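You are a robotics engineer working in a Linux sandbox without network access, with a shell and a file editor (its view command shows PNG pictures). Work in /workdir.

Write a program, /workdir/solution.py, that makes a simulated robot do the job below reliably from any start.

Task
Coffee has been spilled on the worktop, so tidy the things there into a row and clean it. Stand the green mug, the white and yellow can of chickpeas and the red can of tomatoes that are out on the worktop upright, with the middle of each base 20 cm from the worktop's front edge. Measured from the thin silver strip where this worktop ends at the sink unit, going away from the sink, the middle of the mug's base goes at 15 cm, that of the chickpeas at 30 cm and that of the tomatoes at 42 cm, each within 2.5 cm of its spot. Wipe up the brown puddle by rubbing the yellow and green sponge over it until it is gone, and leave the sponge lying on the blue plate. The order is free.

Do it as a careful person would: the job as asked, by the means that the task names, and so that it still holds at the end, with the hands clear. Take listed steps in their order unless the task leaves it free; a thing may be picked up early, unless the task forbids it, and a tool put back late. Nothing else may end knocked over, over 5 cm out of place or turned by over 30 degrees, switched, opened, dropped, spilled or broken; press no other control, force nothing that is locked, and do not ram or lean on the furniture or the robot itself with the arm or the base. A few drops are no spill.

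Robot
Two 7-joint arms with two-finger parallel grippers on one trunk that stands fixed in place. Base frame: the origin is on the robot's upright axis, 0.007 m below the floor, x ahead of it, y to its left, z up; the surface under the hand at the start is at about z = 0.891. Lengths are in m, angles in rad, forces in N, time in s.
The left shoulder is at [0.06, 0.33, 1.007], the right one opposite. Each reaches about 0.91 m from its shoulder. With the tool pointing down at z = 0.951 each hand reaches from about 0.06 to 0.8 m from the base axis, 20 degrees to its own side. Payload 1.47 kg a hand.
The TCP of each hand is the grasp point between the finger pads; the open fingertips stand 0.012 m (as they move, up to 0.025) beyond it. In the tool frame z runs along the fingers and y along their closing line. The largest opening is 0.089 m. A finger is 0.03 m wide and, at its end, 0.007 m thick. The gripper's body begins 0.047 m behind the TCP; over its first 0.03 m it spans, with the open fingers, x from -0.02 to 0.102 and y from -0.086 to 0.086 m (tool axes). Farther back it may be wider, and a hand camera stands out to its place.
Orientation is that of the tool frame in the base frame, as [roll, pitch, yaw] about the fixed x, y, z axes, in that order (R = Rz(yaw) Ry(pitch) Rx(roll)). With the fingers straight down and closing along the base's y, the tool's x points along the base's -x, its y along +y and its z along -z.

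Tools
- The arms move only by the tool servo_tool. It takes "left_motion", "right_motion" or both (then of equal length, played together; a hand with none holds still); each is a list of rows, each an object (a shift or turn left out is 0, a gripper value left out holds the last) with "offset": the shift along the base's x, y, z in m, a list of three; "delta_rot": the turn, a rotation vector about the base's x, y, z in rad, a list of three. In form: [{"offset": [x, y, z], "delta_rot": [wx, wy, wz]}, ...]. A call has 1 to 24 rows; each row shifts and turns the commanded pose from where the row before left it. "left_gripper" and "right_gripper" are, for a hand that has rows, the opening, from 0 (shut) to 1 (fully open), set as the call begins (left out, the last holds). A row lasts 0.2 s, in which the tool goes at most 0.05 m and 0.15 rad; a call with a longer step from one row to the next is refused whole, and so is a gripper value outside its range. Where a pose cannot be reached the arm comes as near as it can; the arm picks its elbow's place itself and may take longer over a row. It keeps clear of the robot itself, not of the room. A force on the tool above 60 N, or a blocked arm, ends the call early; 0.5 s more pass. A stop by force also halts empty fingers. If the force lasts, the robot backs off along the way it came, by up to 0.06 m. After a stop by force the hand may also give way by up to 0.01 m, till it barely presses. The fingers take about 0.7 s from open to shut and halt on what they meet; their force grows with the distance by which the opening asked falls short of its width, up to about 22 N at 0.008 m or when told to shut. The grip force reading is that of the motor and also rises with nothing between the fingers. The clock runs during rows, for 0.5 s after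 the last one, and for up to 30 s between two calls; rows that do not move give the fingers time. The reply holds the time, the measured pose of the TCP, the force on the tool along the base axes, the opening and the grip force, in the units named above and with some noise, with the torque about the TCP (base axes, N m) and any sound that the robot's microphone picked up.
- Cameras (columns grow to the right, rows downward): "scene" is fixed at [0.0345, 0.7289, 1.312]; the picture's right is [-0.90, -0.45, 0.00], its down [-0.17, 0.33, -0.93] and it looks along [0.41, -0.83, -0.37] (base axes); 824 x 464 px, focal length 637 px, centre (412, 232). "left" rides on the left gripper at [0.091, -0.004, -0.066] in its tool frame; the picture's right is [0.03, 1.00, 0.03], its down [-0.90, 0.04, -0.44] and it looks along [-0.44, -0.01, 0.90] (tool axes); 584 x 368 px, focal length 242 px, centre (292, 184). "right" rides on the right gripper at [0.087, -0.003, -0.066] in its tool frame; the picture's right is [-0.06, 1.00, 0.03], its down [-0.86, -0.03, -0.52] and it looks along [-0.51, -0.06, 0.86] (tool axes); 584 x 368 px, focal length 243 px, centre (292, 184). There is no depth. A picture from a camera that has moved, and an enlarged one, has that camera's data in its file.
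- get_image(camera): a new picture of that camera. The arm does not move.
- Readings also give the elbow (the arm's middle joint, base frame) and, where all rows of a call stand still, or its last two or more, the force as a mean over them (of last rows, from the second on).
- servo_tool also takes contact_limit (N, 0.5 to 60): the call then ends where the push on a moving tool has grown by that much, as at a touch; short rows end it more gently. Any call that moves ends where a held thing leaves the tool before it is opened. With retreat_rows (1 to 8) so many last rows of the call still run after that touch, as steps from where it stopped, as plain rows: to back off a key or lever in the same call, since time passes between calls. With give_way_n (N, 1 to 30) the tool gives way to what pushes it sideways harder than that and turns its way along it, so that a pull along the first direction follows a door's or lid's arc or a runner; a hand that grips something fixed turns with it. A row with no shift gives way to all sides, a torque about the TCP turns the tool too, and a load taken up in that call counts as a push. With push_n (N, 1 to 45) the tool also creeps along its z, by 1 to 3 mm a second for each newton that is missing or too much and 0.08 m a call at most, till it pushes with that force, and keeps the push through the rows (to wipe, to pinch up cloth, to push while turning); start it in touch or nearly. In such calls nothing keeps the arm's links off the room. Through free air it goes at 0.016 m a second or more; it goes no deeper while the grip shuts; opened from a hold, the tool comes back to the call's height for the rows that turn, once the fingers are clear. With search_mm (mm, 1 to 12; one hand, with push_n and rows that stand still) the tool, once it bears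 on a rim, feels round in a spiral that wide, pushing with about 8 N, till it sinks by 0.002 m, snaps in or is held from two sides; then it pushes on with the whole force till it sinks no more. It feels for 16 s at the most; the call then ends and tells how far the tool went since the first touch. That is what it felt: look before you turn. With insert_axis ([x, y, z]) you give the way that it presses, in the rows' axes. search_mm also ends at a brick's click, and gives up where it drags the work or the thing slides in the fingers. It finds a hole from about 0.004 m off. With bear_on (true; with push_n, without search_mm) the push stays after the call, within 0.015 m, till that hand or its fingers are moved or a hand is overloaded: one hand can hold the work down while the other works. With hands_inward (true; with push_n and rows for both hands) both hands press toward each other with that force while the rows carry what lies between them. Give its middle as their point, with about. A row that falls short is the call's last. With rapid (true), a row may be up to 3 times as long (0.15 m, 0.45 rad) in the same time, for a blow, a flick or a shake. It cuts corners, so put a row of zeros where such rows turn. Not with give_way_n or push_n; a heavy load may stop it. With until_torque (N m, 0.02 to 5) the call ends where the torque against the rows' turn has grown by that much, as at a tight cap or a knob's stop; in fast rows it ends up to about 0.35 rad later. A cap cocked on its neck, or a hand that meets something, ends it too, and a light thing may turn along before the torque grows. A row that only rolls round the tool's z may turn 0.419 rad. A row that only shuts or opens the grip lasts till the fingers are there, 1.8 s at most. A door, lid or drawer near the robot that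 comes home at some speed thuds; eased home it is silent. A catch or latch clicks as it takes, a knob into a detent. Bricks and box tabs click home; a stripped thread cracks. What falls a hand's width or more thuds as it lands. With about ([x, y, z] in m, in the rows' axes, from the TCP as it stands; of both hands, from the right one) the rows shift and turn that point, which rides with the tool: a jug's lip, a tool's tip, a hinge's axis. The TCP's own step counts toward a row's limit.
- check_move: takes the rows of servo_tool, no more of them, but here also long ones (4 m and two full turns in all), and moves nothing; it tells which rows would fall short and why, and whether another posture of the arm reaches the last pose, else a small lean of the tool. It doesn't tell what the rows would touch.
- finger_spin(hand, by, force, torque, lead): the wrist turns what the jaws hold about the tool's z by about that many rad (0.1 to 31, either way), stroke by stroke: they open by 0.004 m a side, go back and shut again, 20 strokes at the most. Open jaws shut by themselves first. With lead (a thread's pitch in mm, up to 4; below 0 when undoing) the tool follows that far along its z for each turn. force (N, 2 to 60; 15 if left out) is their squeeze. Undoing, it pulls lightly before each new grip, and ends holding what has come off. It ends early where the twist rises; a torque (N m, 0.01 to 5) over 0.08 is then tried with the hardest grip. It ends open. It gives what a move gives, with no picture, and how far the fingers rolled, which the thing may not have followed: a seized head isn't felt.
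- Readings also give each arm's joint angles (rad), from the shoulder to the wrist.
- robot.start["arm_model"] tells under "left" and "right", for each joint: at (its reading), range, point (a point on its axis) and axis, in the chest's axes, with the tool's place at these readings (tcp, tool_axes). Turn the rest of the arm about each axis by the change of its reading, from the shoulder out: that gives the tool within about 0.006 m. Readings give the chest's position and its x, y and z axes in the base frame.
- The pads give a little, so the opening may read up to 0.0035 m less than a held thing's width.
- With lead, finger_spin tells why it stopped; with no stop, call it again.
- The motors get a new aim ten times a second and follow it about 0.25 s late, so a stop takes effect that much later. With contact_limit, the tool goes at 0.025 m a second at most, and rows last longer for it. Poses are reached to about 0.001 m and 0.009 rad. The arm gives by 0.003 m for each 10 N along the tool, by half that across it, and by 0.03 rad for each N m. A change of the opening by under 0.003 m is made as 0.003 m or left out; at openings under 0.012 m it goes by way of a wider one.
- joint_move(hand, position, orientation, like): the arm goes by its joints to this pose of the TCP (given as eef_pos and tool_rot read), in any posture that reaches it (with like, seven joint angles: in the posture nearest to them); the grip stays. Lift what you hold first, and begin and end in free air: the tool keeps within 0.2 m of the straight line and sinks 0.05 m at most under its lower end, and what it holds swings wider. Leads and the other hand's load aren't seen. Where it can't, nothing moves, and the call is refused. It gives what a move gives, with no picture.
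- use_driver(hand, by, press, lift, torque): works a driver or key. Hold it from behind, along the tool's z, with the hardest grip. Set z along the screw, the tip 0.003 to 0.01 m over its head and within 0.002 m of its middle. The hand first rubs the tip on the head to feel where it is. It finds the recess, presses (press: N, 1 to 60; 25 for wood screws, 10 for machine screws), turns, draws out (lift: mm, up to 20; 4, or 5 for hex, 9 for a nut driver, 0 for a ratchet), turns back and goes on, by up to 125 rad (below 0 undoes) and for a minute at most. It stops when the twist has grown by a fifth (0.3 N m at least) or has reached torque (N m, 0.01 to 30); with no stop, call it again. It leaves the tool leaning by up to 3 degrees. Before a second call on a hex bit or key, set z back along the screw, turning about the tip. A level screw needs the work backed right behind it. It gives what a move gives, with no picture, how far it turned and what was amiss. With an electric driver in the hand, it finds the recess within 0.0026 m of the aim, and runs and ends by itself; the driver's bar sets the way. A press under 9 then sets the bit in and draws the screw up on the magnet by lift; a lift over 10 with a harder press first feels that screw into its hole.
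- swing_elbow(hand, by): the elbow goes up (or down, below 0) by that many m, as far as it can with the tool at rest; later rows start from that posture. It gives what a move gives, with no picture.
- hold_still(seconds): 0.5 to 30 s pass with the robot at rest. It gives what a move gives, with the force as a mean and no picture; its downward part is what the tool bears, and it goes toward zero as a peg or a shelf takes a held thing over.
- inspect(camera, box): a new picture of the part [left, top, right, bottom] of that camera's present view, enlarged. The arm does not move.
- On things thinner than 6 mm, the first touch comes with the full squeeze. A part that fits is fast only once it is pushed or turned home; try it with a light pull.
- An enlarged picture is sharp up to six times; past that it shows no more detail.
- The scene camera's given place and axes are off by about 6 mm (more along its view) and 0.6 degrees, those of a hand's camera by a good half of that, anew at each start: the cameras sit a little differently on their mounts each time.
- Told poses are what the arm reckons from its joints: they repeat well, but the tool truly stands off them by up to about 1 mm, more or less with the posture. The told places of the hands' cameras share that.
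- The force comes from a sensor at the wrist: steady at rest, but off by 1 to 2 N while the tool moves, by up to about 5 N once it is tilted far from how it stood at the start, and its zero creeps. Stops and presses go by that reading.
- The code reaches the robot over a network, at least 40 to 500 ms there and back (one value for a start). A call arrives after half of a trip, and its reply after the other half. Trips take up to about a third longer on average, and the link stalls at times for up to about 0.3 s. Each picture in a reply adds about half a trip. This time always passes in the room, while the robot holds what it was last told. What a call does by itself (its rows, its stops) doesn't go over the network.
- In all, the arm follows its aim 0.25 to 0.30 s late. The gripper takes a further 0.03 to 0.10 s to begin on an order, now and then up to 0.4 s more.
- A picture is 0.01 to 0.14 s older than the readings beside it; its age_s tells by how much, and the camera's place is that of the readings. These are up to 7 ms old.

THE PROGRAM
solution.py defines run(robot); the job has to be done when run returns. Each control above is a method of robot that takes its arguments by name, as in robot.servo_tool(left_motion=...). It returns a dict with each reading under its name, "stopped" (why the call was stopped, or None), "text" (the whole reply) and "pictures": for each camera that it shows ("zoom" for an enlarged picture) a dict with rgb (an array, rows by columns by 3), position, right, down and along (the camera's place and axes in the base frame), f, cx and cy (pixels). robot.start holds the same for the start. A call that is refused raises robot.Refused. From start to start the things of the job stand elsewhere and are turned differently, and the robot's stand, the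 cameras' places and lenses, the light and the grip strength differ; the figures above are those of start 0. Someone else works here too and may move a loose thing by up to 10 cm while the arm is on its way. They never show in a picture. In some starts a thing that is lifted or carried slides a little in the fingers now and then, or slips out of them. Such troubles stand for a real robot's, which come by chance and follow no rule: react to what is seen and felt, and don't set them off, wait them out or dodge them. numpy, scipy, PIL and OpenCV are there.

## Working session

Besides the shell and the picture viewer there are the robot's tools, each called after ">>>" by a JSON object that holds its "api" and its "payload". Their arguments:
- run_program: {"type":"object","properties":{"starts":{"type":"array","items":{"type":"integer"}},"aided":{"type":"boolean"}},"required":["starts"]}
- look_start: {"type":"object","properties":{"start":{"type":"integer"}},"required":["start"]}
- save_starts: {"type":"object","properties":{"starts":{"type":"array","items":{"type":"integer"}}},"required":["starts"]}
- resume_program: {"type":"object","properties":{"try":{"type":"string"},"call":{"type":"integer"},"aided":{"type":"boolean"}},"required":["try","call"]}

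Start 0 reads:
t: 0.0
left_eef_pos: [0.3794, 0.0971, 1.1409]
left_tool_rot: [-3.141, 0.0, 3.141]
left_wrist_force: [0.0, 0.0, 0.0]
left_ft_torque: [0.0, 0.0, 0.0]
left_grip_width: 0.0889
left_grip_force: 0.1
left_joint angles: [0.791, -0.253, -0.133, 1.803, -0.033, 1.59, -2.48]
left_elbow: [0.049, 0.3511, 1.304]
right_eef_pos: [0.3812, -0.2624, 1.1059]
right_tool_rot: [3.138, 0.002, 3.138]
right_wrist_force: [0.0, 0.0, 0.0]
right_ft_torque: [0.0, 0.0, 0.0]
right_grip_width: 0.0889
right_grip_force: 0.0
right_joint angles: [1.484, -0.862, -0.754, 2.065, -0.555, 1.747, -2.314]
right_elbow: [0.0778, -0.5301, 1.2269]
chest position: [-0.0, -0.0, 1.007]
chest axes: [[1.0, -0.0004, 0.0], [0.0004, 1.0, 0.0], [0.0, 0.0, 1.0]]
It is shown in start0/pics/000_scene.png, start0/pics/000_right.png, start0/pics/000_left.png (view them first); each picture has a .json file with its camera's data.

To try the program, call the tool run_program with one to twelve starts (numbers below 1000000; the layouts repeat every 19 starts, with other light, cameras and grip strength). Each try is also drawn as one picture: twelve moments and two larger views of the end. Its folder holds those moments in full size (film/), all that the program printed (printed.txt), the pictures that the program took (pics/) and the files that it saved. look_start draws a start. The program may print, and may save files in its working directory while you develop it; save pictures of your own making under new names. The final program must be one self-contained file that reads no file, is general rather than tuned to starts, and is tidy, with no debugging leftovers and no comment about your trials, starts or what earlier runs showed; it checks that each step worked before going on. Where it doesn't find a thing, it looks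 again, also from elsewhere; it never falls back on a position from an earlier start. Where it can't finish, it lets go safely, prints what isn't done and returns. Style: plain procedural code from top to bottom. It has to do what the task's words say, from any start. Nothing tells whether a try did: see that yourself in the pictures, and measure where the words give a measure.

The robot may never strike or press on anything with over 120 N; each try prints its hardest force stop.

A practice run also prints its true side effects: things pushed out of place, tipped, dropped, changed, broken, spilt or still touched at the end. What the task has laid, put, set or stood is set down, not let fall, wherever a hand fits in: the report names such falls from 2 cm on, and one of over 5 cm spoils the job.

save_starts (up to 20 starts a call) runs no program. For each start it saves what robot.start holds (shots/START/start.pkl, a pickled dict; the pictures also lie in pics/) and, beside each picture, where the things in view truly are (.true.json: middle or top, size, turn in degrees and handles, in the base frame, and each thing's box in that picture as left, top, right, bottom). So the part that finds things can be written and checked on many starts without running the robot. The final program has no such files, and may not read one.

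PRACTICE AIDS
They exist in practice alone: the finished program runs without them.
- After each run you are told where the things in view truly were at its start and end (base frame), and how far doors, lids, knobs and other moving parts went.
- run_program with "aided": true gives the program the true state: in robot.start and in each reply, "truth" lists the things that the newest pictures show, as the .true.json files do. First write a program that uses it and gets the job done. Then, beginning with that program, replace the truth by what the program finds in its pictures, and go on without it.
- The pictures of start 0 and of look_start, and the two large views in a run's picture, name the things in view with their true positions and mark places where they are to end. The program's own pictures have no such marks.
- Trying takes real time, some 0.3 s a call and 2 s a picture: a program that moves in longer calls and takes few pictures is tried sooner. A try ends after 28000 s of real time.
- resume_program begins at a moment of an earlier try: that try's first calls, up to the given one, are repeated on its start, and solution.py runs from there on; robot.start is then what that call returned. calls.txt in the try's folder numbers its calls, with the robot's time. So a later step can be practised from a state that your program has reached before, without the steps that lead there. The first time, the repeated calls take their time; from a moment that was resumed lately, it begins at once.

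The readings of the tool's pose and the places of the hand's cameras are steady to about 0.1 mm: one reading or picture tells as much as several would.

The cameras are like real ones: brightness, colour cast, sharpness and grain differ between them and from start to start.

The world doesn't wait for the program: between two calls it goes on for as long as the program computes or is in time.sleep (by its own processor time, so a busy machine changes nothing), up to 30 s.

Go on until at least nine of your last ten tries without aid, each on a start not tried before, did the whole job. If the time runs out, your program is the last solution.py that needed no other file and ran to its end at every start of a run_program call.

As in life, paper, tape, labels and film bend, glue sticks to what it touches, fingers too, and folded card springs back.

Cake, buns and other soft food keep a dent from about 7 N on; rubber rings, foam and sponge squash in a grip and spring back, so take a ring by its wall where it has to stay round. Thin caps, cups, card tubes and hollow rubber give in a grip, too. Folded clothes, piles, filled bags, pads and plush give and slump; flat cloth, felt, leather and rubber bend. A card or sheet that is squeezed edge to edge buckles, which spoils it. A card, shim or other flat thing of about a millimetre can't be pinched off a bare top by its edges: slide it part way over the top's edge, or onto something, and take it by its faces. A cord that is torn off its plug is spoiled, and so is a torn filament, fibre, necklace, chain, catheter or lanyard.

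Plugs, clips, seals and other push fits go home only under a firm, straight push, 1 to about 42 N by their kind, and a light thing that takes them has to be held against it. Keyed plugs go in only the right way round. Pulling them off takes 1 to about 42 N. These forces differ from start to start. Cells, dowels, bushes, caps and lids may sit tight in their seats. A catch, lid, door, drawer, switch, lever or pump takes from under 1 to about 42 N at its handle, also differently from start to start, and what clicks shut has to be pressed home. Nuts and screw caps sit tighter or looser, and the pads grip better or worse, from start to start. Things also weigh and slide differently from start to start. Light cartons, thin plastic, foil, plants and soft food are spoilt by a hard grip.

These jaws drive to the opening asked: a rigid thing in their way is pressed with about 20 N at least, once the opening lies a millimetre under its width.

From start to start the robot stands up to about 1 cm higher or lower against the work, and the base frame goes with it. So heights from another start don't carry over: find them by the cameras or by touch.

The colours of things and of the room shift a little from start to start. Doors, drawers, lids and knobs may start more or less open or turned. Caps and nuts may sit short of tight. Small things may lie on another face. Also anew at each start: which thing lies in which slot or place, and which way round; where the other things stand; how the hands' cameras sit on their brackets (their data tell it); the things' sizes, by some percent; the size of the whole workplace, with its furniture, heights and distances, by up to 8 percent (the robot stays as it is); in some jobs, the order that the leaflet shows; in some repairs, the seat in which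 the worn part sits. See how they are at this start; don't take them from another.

```bash
cd /workdir && ls -laR . | head -50 && cat start0/pics/*.json; nproc; python3 -V
```

```text
.:
total 16
drwxr-xr-x  4 agent agent 4096 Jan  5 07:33 .
drwxr-xr-x 22 root  root  4096 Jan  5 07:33 ..
drwxr-xr-x  2 agent agent 4096 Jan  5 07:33 pics
drwxr-xr-x  3 agent agent 4096 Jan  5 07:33 start0

./pics:
total 8
drwxr-xr-x 2 agent agent 4096 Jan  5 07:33 .
drwxr-xr-x 4 agent agent 4096 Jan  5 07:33 ..

./start0:
total 12
drwxr-xr-x 3 agent agent 4096 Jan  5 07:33 .
drwxr-xr-x 4 agent agent 4096 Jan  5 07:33 ..
drwxr-xr-x 2 agent agent 4096 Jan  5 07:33 pics

./start0/pics:
total 1328
drwxr-xr-x 2 agent agent   4096 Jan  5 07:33 .
drwxr-xr-x 3 agent agent   4096 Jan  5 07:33 ..
-rw-r--r-- 1 agent agent    200 Jan  1  1970 000_left.json
-rw-r--r-- 1 agent agent 358032 Jan  1  1970 000_left.png
-rw-r--r-- 1 agent agent    200 Jan  1  1970 000_right.json
-rw-r--r-- 1 agent agent 366288 Jan  1  1970 000_right.png
-rw-r--r-- 1 agent agent    197 Jan  1  1970 000_scene.json
-rw-r--r-- 1 agent agent 608299 Jan  1  1970 000_scene.png
{"position": [0.2889, 0.0927, 1.2074], "right": [-0.0266, 0.9992, -0.0289], "down": [0.8969, 0.0366, 0.4408], "along": [0.4415, -0.0141, -0.8972], "f": 242.3, "cx": 292.0, "cy": 184.0, "age_s": 0.095}{"position": [0.2954, -0.2654, 1.1731], "right": [0.0603, 0.9977, -0.0314], "down": [0.8552, -0.0354, 0.5171], "along": [0.5148, -0.058, -0.8554], "f": 242.6, "cx": 292.0, "cy": 184.0, "age_s": 0.081}{"position": [0.0345, 0.7289, 1.312], "right": [-0.8954, -0.4452, 0.0], "down": [-0.1652, 0.3322, -0.9286], "along": [0.4134, -0.8315, -0.371], "f": 637.4, "cx": 412.0, "cy": 232.0, "age_s": 0.079}2
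Python 3.13.15
```

View /workdir/start0/pics/000_scene.png

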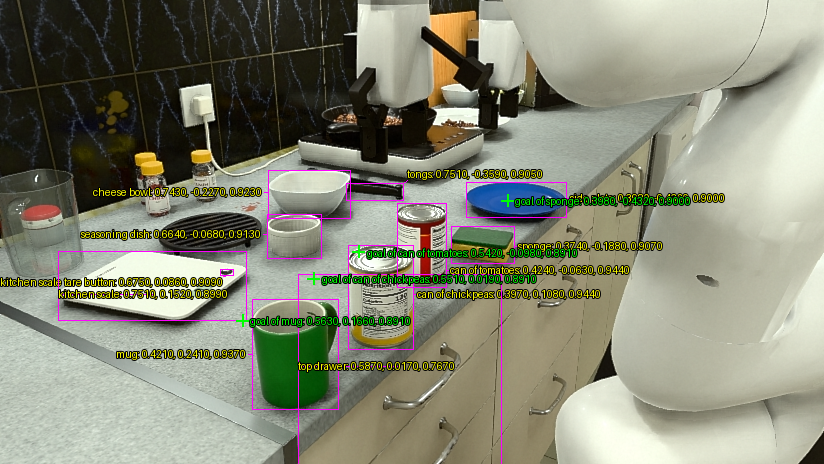

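View /workdir/start0/pics/000_right.png

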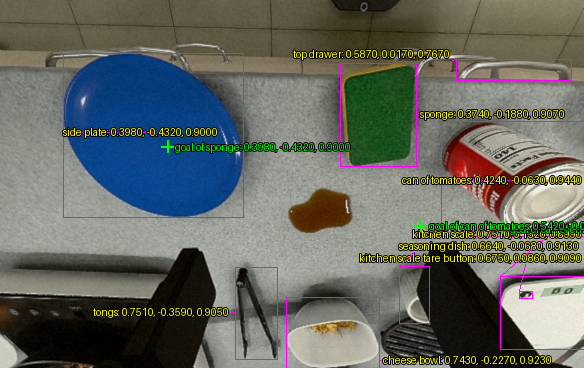

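View /workdir/start0/pics/000_left.png

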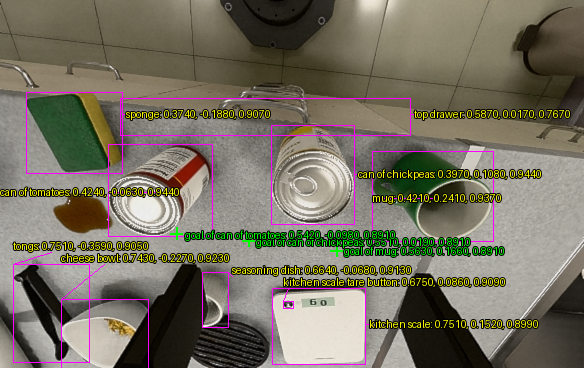

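>>> {"api": "save_starts", "payload": {"starts": [0,1,2,3,4,5,6,7,8,9,10,11,12,13,14,15,16,17,18]}}

```text
shots/0: start.pkl, pics/000_scene.true.json, pics/000_right.true.json, pics/000_left.true.json
shots/1: start.pkl, pics/000_scene.true.json, pics/000_right.true.json, pics/000_left.true.json
shots/2: start.pkl, pics/000_scene.true.json, pics/000_right.true.json, pics/000_left.true.json
shots/3: start.pkl, pics/000_scene.true.json, pics/000_right.true.json, pics/000_left.true.json
shots/4: start.pkl, pics/000_scene.true.json, pics/000_right.true.json, pics/000_left.true.json
shots/5: start.pkl, pics/000_scene.true.json, pics/000_right.true.json, pics/000_left.true.json
shots/6: start.pkl, pics/000_scene.true.json, pics/000_right.true.json, pics/000_left.true.json
shots/7: start.pkl, pics/000_scene.true.json, pics/000_right.true.json, pics/000_left.true.json
shots/8: start.pkl, pics/000_scene.true.json, pics/000_right.true.json, pics/000_left.true.json
shots/9: start.pkl, pics/000_scene.true.json, pics/000_right.true.json, pics/000_left.true.json
shots/10: start.pkl, pics/000_scene.true.json, pics/000_right.true.json, pics/000_left.true.json
shots/11: start.pkl, pics/000_scene.true.json, pics/000_right.true.json, pics/000_left.true.json
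shots/12: start.pkl, pics/000_scene.true.json, pics/000_right.true.json, pics/000_left.true.json
shots/13: start.pkl, pics/000_scene.true.json, pics/000_right.true.json, pics/000_left.true.json
shots/14: start.pkl, pics/000_scene.true.json, pics/000_right.true.json, pics/000_left.true.json
shots/15: start.pkl, pics/000_scene.true.json, pics/000_right.true.json, pics/000_left.true.json
shots/16: start.pkl, pics/000_scene.true.json, pics/000_right.true.json, pics/000_left.true.json
shots/17: start.pkl, pics/000_scene.true.json, pics/000_right.true.json, pics/000_left.true.json
shots/18: start.pkl, pics/000_scene.true.json, pics/000_right.true.json, pics/000_left.true.json
```

```bash
cd /workdir && ls shots/0 shots/0/pics && cat shots/0/pics/*.true.json && python3 -c "
import pickle
s=pickle.load(open('shots/0/start.pkl','rb'))
for k,v in s.items():
    if k=='pictures':
        for c,p in v.items(): print(c,{a:(b if a!='rgb' else b.shape) for a,b in p.items()})
    else: print(k,repr(v))
"; pip list 2>/dev/null
```

```text
shots/0:
pics
start.pkl

shots/0/pics:
000_left.json
000_left.png
000_left.true.json
000_right.json
000_right.png
000_right.true.json
000_scene.json
000_scene.png
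000_scene.true.json
{"time_s": 0.0, "things": [{"name": "mug", "centre": [0.421, 0.241, 0.937], "size": [0.114, 0.077, 0.093], "yaw": -94.0, "tilt": 0, "foot_top_z": [0.891, 0.984], "handles": [[0.417, 0.189, 0.945]], "box": [372, 151, 493, 241]}, {"name": "worktop end", "top": [0.486, 0.074, 0.891], "size": [0.452, 0.216], "yaw": -94.0}, {"name": "can of chickpeas", "centre": [0.397, 0.108, 0.944], "size": [0.08, 0.08, 0.106], "yaw": -23.0, "tilt": 0, "foot_top_z": [0.891, 0.997], "box": [271, 125, 354, 224]}, {"name": "can of tomatoes", "centre": [0.424, -0.063, 0.944], "size": [0.072, 0.072, 0.106], "yaw": 36.0, "tilt": 0, "foot_top_z": [0.891, 0.997], "box": [108, 144, 212, 236]}, {"name": "sponge", "centre": [0.374, -0.188, 0.907], "corners": [[0.421, -0.211, 0.919], [0.413, -0.153, 0.894], [0.326, -0.164, 0.919], [0.334, -0.222, 0.894]], "top_z": 0.922, "box": [26, 92, 122, 173]}, {"name": "side plate", "centre": [0.398, -0.432, 0.9], "size": [0.196, 0.193, 0.02], "yaw": -45.0, "tilt": 0, "foot_top_z": [0.891, 0.91]}, {"name": "kitchen scale tare button", "centre": [0.675, 0.086, 0.909], "handles": [[0.675, 0.086, 0.911]], "moves": "slides", "axis": [0.0, 0.0, -1.0], "now": -0.0, "shut_open": [0.0, 0.002], "box": [283, 301, 293, 308]}, {"name": "seasoning dish", "centre": [0.664, -0.068, 0.913], "size": [0.088, 0.086, 0.045], "yaw": -99.0, "tilt": 0, "foot_top_z": [0.891, 0.936], "box": [202, 272, 228, 327]}, {"name": "cheese bowl", "centre": [0.743, -0.227, 0.923], "size": [0.144, 0.144, 0.064], "yaw": -73.0, "tilt": 0, "foot_top_z": [0.891, 0.955], "box": [61, 299, 148, 368]}, {"name": "tongs", "centre": [0.751, -0.359, 0.905], "size": [0.264, 0.044, 0.029], "yaw": 0.0, "tilt": 0, "foot_top_z": [0.891, 0.92], "handles": [[0.72, -0.373, 0.905]], "box": [13, 264, 89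, 362]}, {"name": "top drawer", "centre": [0.587, 0.017, 0.767], "handles": [[0.345, 0.035, 0.785]], "moves": "slides", "axis": [-1.0, 0.08, 0.0], "now": 0.0, "shut_open": [0.0, 0.466], "box": [120, 98, 410, 135]}, {"name": "kitchen scale", "centre": [0.751, 0.152, 0.899], "size": [0.167, 0.216, 0.018], "yaw": -82.0, "tilt": 0, "foot_top_z": [0.891, 0.908], "box": [272, 288, 365, 364]}]}{"time_s": 0.0, "things": [{"name": "mug", "centre": [0.421, 0.241, 0.937], "size": [0.114, 0.077, 0.093], "yaw": -94.0, "tilt": 0, "foot_top_z": [0.891, 0.984], "handles": [[0.417, 0.189, 0.945]]}, {"name": "worktop end", "top": [0.486, 0.074, 0.891], "size": [0.452, 0.216], "yaw": -94.0}, {"name": "can of chickpeas", "centre": [0.397, 0.108, 0.944], "size": [0.08, 0.08, 0.106], "yaw": -23.0, "tilt": 0, "foot_top_z": [0.891, 0.997]}, {"name": "can of tomatoes", "centre": [0.424, -0.063, 0.944], "size": [0.072, 0.072, 0.106], "yaw": 36.0, "tilt": 0, "foot_top_z": [0.891, 0.997], "box": [441, 121, 584, 236]}, {"name": "sponge", "centre": [0.374, -0.188, 0.907], "corners": [[0.421, -0.211, 0.919], [0.413, -0.153, 0.894], [0.326, -0.164, 0.919], [0.334, -0.222, 0.894]], "top_z": 0.922, "box": [340, 63, 416, 166]}, {"name": "side plate", "centre": [0.398, -0.432, 0.9], "size": [0.196, 0.193, 0.02], "yaw": -45.0, "tilt": 0, "foot_top_z": [0.891, 0.91], "box": [63, 53, 243, 217]}, {"name": "kitchen scale tare button", "centre": [0.675, 0.086, 0.909], "handles": [[0.675, 0.086, 0.911]], "moves": "slides", "axis": [0.0, 0.0, -1.0], "now": -0.0, "shut_open": [0.0, 0.002], "box": [519, 291, 532, 298]}, {"name": "seasoning dish", "centre": [0.664, -0.068, 0.913], "size": [0.088, 0.086, 0.045], "yaw": -99.0, "tilt": 0, "foot_top_z": [0.891, 0.936], "box": [399, 266, 429, 323]}, {"name": "cheese bowl",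 "centre": [0.743, -0.227, 0.923], "size": [0.144, 0.144, 0.064], "yaw": -73.0, "tilt": 0, "foot_top_z": [0.891, 0.955], "box": [286, 297, 379, 368]}, {"name": "tongs", "centre": [0.751, -0.359, 0.905], "size": [0.264, 0.044, 0.029], "yaw": 0.0, "tilt": 0, "foot_top_z": [0.891, 0.92], "handles": [[0.72, -0.373, 0.905]], "box": [235, 267, 277, 359]}, {"name": "top drawer", "centre": [0.587, 0.017, 0.767], "handles": [[0.345, 0.035, 0.785]], "moves": "slides", "axis": [-1.0, 0.08, 0.0], "now": 0.0, "shut_open": [0.0, 0.466], "box": [456, 59, 571, 80]}, {"name": "kitchen scale", "centre": [0.751, 0.152, 0.899], "size": [0.167, 0.216, 0.018], "yaw": -82.0, "tilt": 0, "foot_top_z": [0.891, 0.908], "box": [500, 276, 584, 349]}]}{"time_s": 0.0, "things": [{"name": "mug", "centre": [0.421, 0.241, 0.937], "size": [0.114, 0.077, 0.093], "yaw": -94.0, "tilt": 0, "foot_top_z": [0.891, 0.984], "handles": [[0.417, 0.189, 0.945]], "box": [252, 299, 338, 409]}, {"name": "worktop end", "top": [0.486, 0.074, 0.891], "size": [0.452, 0.216], "yaw": -94.0}, {"name": "can of chickpeas", "centre": [0.397, 0.108, 0.944], "size": [0.08, 0.08, 0.106], "yaw": -23.0, "tilt": 0, "foot_top_z": [0.891, 0.997], "box": [348, 245, 413, 349]}, {"name": "can of tomatoes", "centre": [0.424, -0.063, 0.944], "size": [0.072, 0.072, 0.106], "yaw": 36.0, "tilt": 0, "foot_top_z": [0.891, 0.997], "box": [397, 203, 446, 287]}, {"name": "sponge", "centre": [0.374, -0.188, 0.907], "corners": [[0.421, -0.211, 0.919], [0.413, -0.153, 0.894], [0.326, -0.164, 0.919], [0.334, -0.222, 0.894]], "top_z": 0.922, "box": [451, 226, 514, 263]}, {"name": "side plate", "centre": [0.398, -0.432, 0.9], "size": [0.196, 0.193, 0.02], "yaw": -45.0, "tilt": 0, "foot_top_z": [0.891, 0.91], "box": [466, 182, 566, 217]}, {"name": "kitchen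 scale tare button", "centre": [0.675, 0.086, 0.909], "handles": [[0.675, 0.086, 0.911]], "moves": "slides", "axis": [0.0, 0.0, -1.0], "now": -0.0, "shut_open": [0.0, 0.002], "box": [220, 269, 233, 275]}, {"name": "seasoning dish", "centre": [0.664, -0.068, 0.913], "size": [0.088, 0.086, 0.045], "yaw": -99.0, "tilt": 0, "foot_top_z": [0.891, 0.936], "box": [267, 214, 321, 258]}, {"name": "cheese bowl", "centre": [0.743, -0.227, 0.923], "size": [0.144, 0.144, 0.064], "yaw": -73.0, "tilt": 0, "foot_top_z": [0.891, 0.955], "box": [268, 170, 350, 218]}, {"name": "tongs", "centre": [0.751, -0.359, 0.905], "size": [0.264, 0.044, 0.029], "yaw": 0.0, "tilt": 0, "foot_top_z": [0.891, 0.92], "handles": [[0.72, -0.373, 0.905]], "box": [346, 183, 403, 200]}, {"name": "top drawer", "centre": [0.587, 0.017, 0.767], "handles": [[0.345, 0.035, 0.785]], "moves": "slides", "axis": [-1.0, 0.08, 0.0], "now": 0.0, "shut_open": [0.0, 0.466], "box": [298, 274, 501, 464]}, {"name": "kitchen scale", "centre": [0.751, 0.152, 0.899], "size": [0.167, 0.216, 0.018], "yaw": -82.0, "tilt": 0, "foot_top_z": [0.891, 0.908], "box": [58, 251, 246, 320]}]}stopped None
text 't: 0.0\nleft_eef_pos: [0.3794, 0.0971, 1.1409]\nleft_tool_rot: [-3.141, 0.0, 3.141]\nleft_wrist_force: [0.0, 0.0, 0.0]\nleft_ft_torque: [0.0, 0.0, 0.0]\nleft_grip_width: 0.0889\nleft_grip_force: 0.1\nleft_joint angles: [0.791, -0.253, -0.133, 1.803, -0.033, 1.59, -2.48]\nleft_elbow: [0.049, 0.3511, 1.304]\nright_eef_pos: [0.3812, -0.2624, 1.1059]\nright_tool_rot: [3.138, 0.002, 3.138]\nright_wrist_force: [0.0, 0.0, 0.0]\nright_ft_torque: [0.0, 0.0, 0.0]\nright_grip_width: 0.0889\nright_grip_force: 0.0\nright_joint angles: [1.484, -0.862, -0.754, 2.065, -0.555, 1.747, -2.314]\nright_elbow: [0.0778, -0.5301, 1.2269]\nchest position: [-0.0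, -0.0, 1.007]\nchest axes: [[1.0, -0.0004, 0.0], [0.0004, 1.0, 0.0], [0.0, 0.0, 1.0]]'
t 0.0
left_eef_pos [0.3794, 0.0971, 1.1409]
left_tool_rot [-3.141, 0.0, 3.141]
left_wrist_force [0.0, 0.0, 0.0]
left_ft_torque [0.0, 0.0, 0.0]
left_grip_width 0.0889
left_grip_force 0.1
left_joint angles [0.791, -0.253, -0.133, 1.803, -0.033, 1.59, -2.48]
left_elbow [0.049, 0.3511, 1.304]
right_eef_pos [0.3812, -0.2624, 1.1059]
right_tool_rot [3.138, 0.002, 3.138]
right_wrist_force [0.0, 0.0, 0.0]
right_ft_torque [0.0, 0.0, 0.0]
right_grip_width 0.0889
right_grip_force 0.0
right_joint angles [1.484, -0.862, -0.754, 2.065, -0.555, 1.747, -2.314]
right_elbow [0.0778, -0.5301, 1.2269]
chest position [-0.0, -0.0, 1.007]
chest axes [[1.0, -0.0004, 0.0], [0.0004, 1.0, 0.0], [0.0, 0.0, 1.0]]
scene {'position': array([0.0345, 0.7289, 1.312 ]), 'right': array([-0.8954, -0.4452,  0.    ]), 'down': array([-0.1652,  0.3322, -0.9286]), 'along': array([ 0.4134, -0.8315, -0.371 ]), 'f': 637.4, 'cx': 412.0, 'cy': 232.0, 'age_s': 0.079, 'rgb': (464, 824, 3)}
right {'position': array([ 0.2954, -0.2654,  1.1731]), 'right': array([ 0.0603,  0.9977, -0.0314]), 'down': array([ 0.8552, -0.0354,  0.5171]), 'along': array([ 0.5148, -0.058 , -0.8554]), 'f': 242.6, 'cx': 292.0, 'cy': 184.0, 'age_s': 0.081, 'rgb': (368, 584, 3)}
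left {'position': array([0.2889, 0.0927, 1.2074]), 'right': array([-0.0266,  0.9992, -0.0289]), 'down': array([0.8969, 0.0366, 0.4408]), 'along': array([ 0.4415, -0.0141, -0.8972]), 'f': 242.3, 'cx': 292.0, 'cy': 184.0, 'age_s': 0.095, 'rgb': (368, 584, 3)}
arm_model {'left': {'at': [0.79081, -0.25255, -0.13317, 1.80223, -0.03281, 1.58999, -2.48046], 'range': [[-3.05433, 3.05433], [-2.02458, 2.05949], [-3.05433, 3.05433], [-0.05236, 3.15905], [-3.05433, 3.05433], [-1.65806, 3.10669], [-3.05433, 3.05433]], 'point': [[0.06, 0.33, 0.0], [0.06, 0.33, 0.0], [0.0085, 0.3821, 0.2837], [0.0489, 0.3512, 0.2967], [0.3196, 0.1438, 0.3807], [0.3196, 0.1438, 0.3807], [0.3795, 0.0971, 0.2837]], 'axis': [[0.0, 0.0, -1.0], [0.711, 0.7032, 0.0], [0.1758, -0.1777, -0.9683], [0.6142, 0.7884, -0.0332], [-0.7891, 0.614, -0.019], [0.6141, 0.7892, -0.0005], [0.0004, 0.0003, 1.0]], 'slides': [False, False, False, False, False, False, False], 'tcp': [0.3794, 0.0971, 0.1339], 'tool_axes': [[-1.0, 0.0001, 0.0004], [0.0001, 1.0, -0.0003], [-0.0004, -0.0003, -1.0]]}, 'right': {'at': [1.48283, -0.86167, -0.75363, 2.0649, -0.55449, 1.74725, -2.315], 'range': [[-3.05433, 3.05433], [-2.02458, 2.05949], [-3.05433, 3.05433], [-0.05236, 3.15905], [-3.05433, 3.05433], [-1.65806, 3.10669], [-3.05433, 3.05433]], 'point': [[0.06, -0.33, 0.0], [0.06, -0.33, 0.0], [0.0405, -0.5515, 0.1908], [0.0784, -0.5298, 0.2199], [0.3294, -0.3189, 0.3457], [0.3294, -0.3189, 0.3457], [0.3811, -0.2628, 0.2489]], 'axis': [[0.0, 0.0, 1.0], [-0.9961, 0.0879, 0.0], [-0.0667, -0.7559, 0.6512], [-0.6872, 0.508, 0.5193], [0.6685, 0.7221, 0.1783], [-0.734, 0.6792, 0.0014], [0.0009, 0.003, -1.0]], 'slides': [False, False, False, False, False, False, False], 'tcp': [0.3813, -0.2624, 0.0991], 'tool_axes': [[-1.0, 0.0025, -0.0009], [0.0025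, 1.0, 0.003], [0.0009, 0.003, -1.0]]}}
```

```bash
cd /workdir && mkdir -p dev && cat > dev/mont.py <<'E'
import pickle,sys,numpy as np,cv2
def mont(starts,name):
    rows=[]
    for s in starts:
        d=pickle.load(open(f'shots/{s}/start.pkl','rb'))['pictures']
        sc=cv2.resize(d['scene']['rgb'],(653,368),interpolation=cv2.INTER_AREA)
        r=np.hstack([sc,d['right']['rgb'],d['left']['rgb']]).copy()
        cv2.putText(r,str(s),(5,25),0,0.9,(255,255,0),2)
        rows.append(r)
    cv2.imwrite(name,np.vstack(rows)[:,:,::-1])
if __name__=='__main__':
    for i in range(5):
        mont([s for s in range(4*i,4*i+4) if s<19],f'dev/m{i}.png')
E
python3 dev/mont.py
```

```text
(no output)
```

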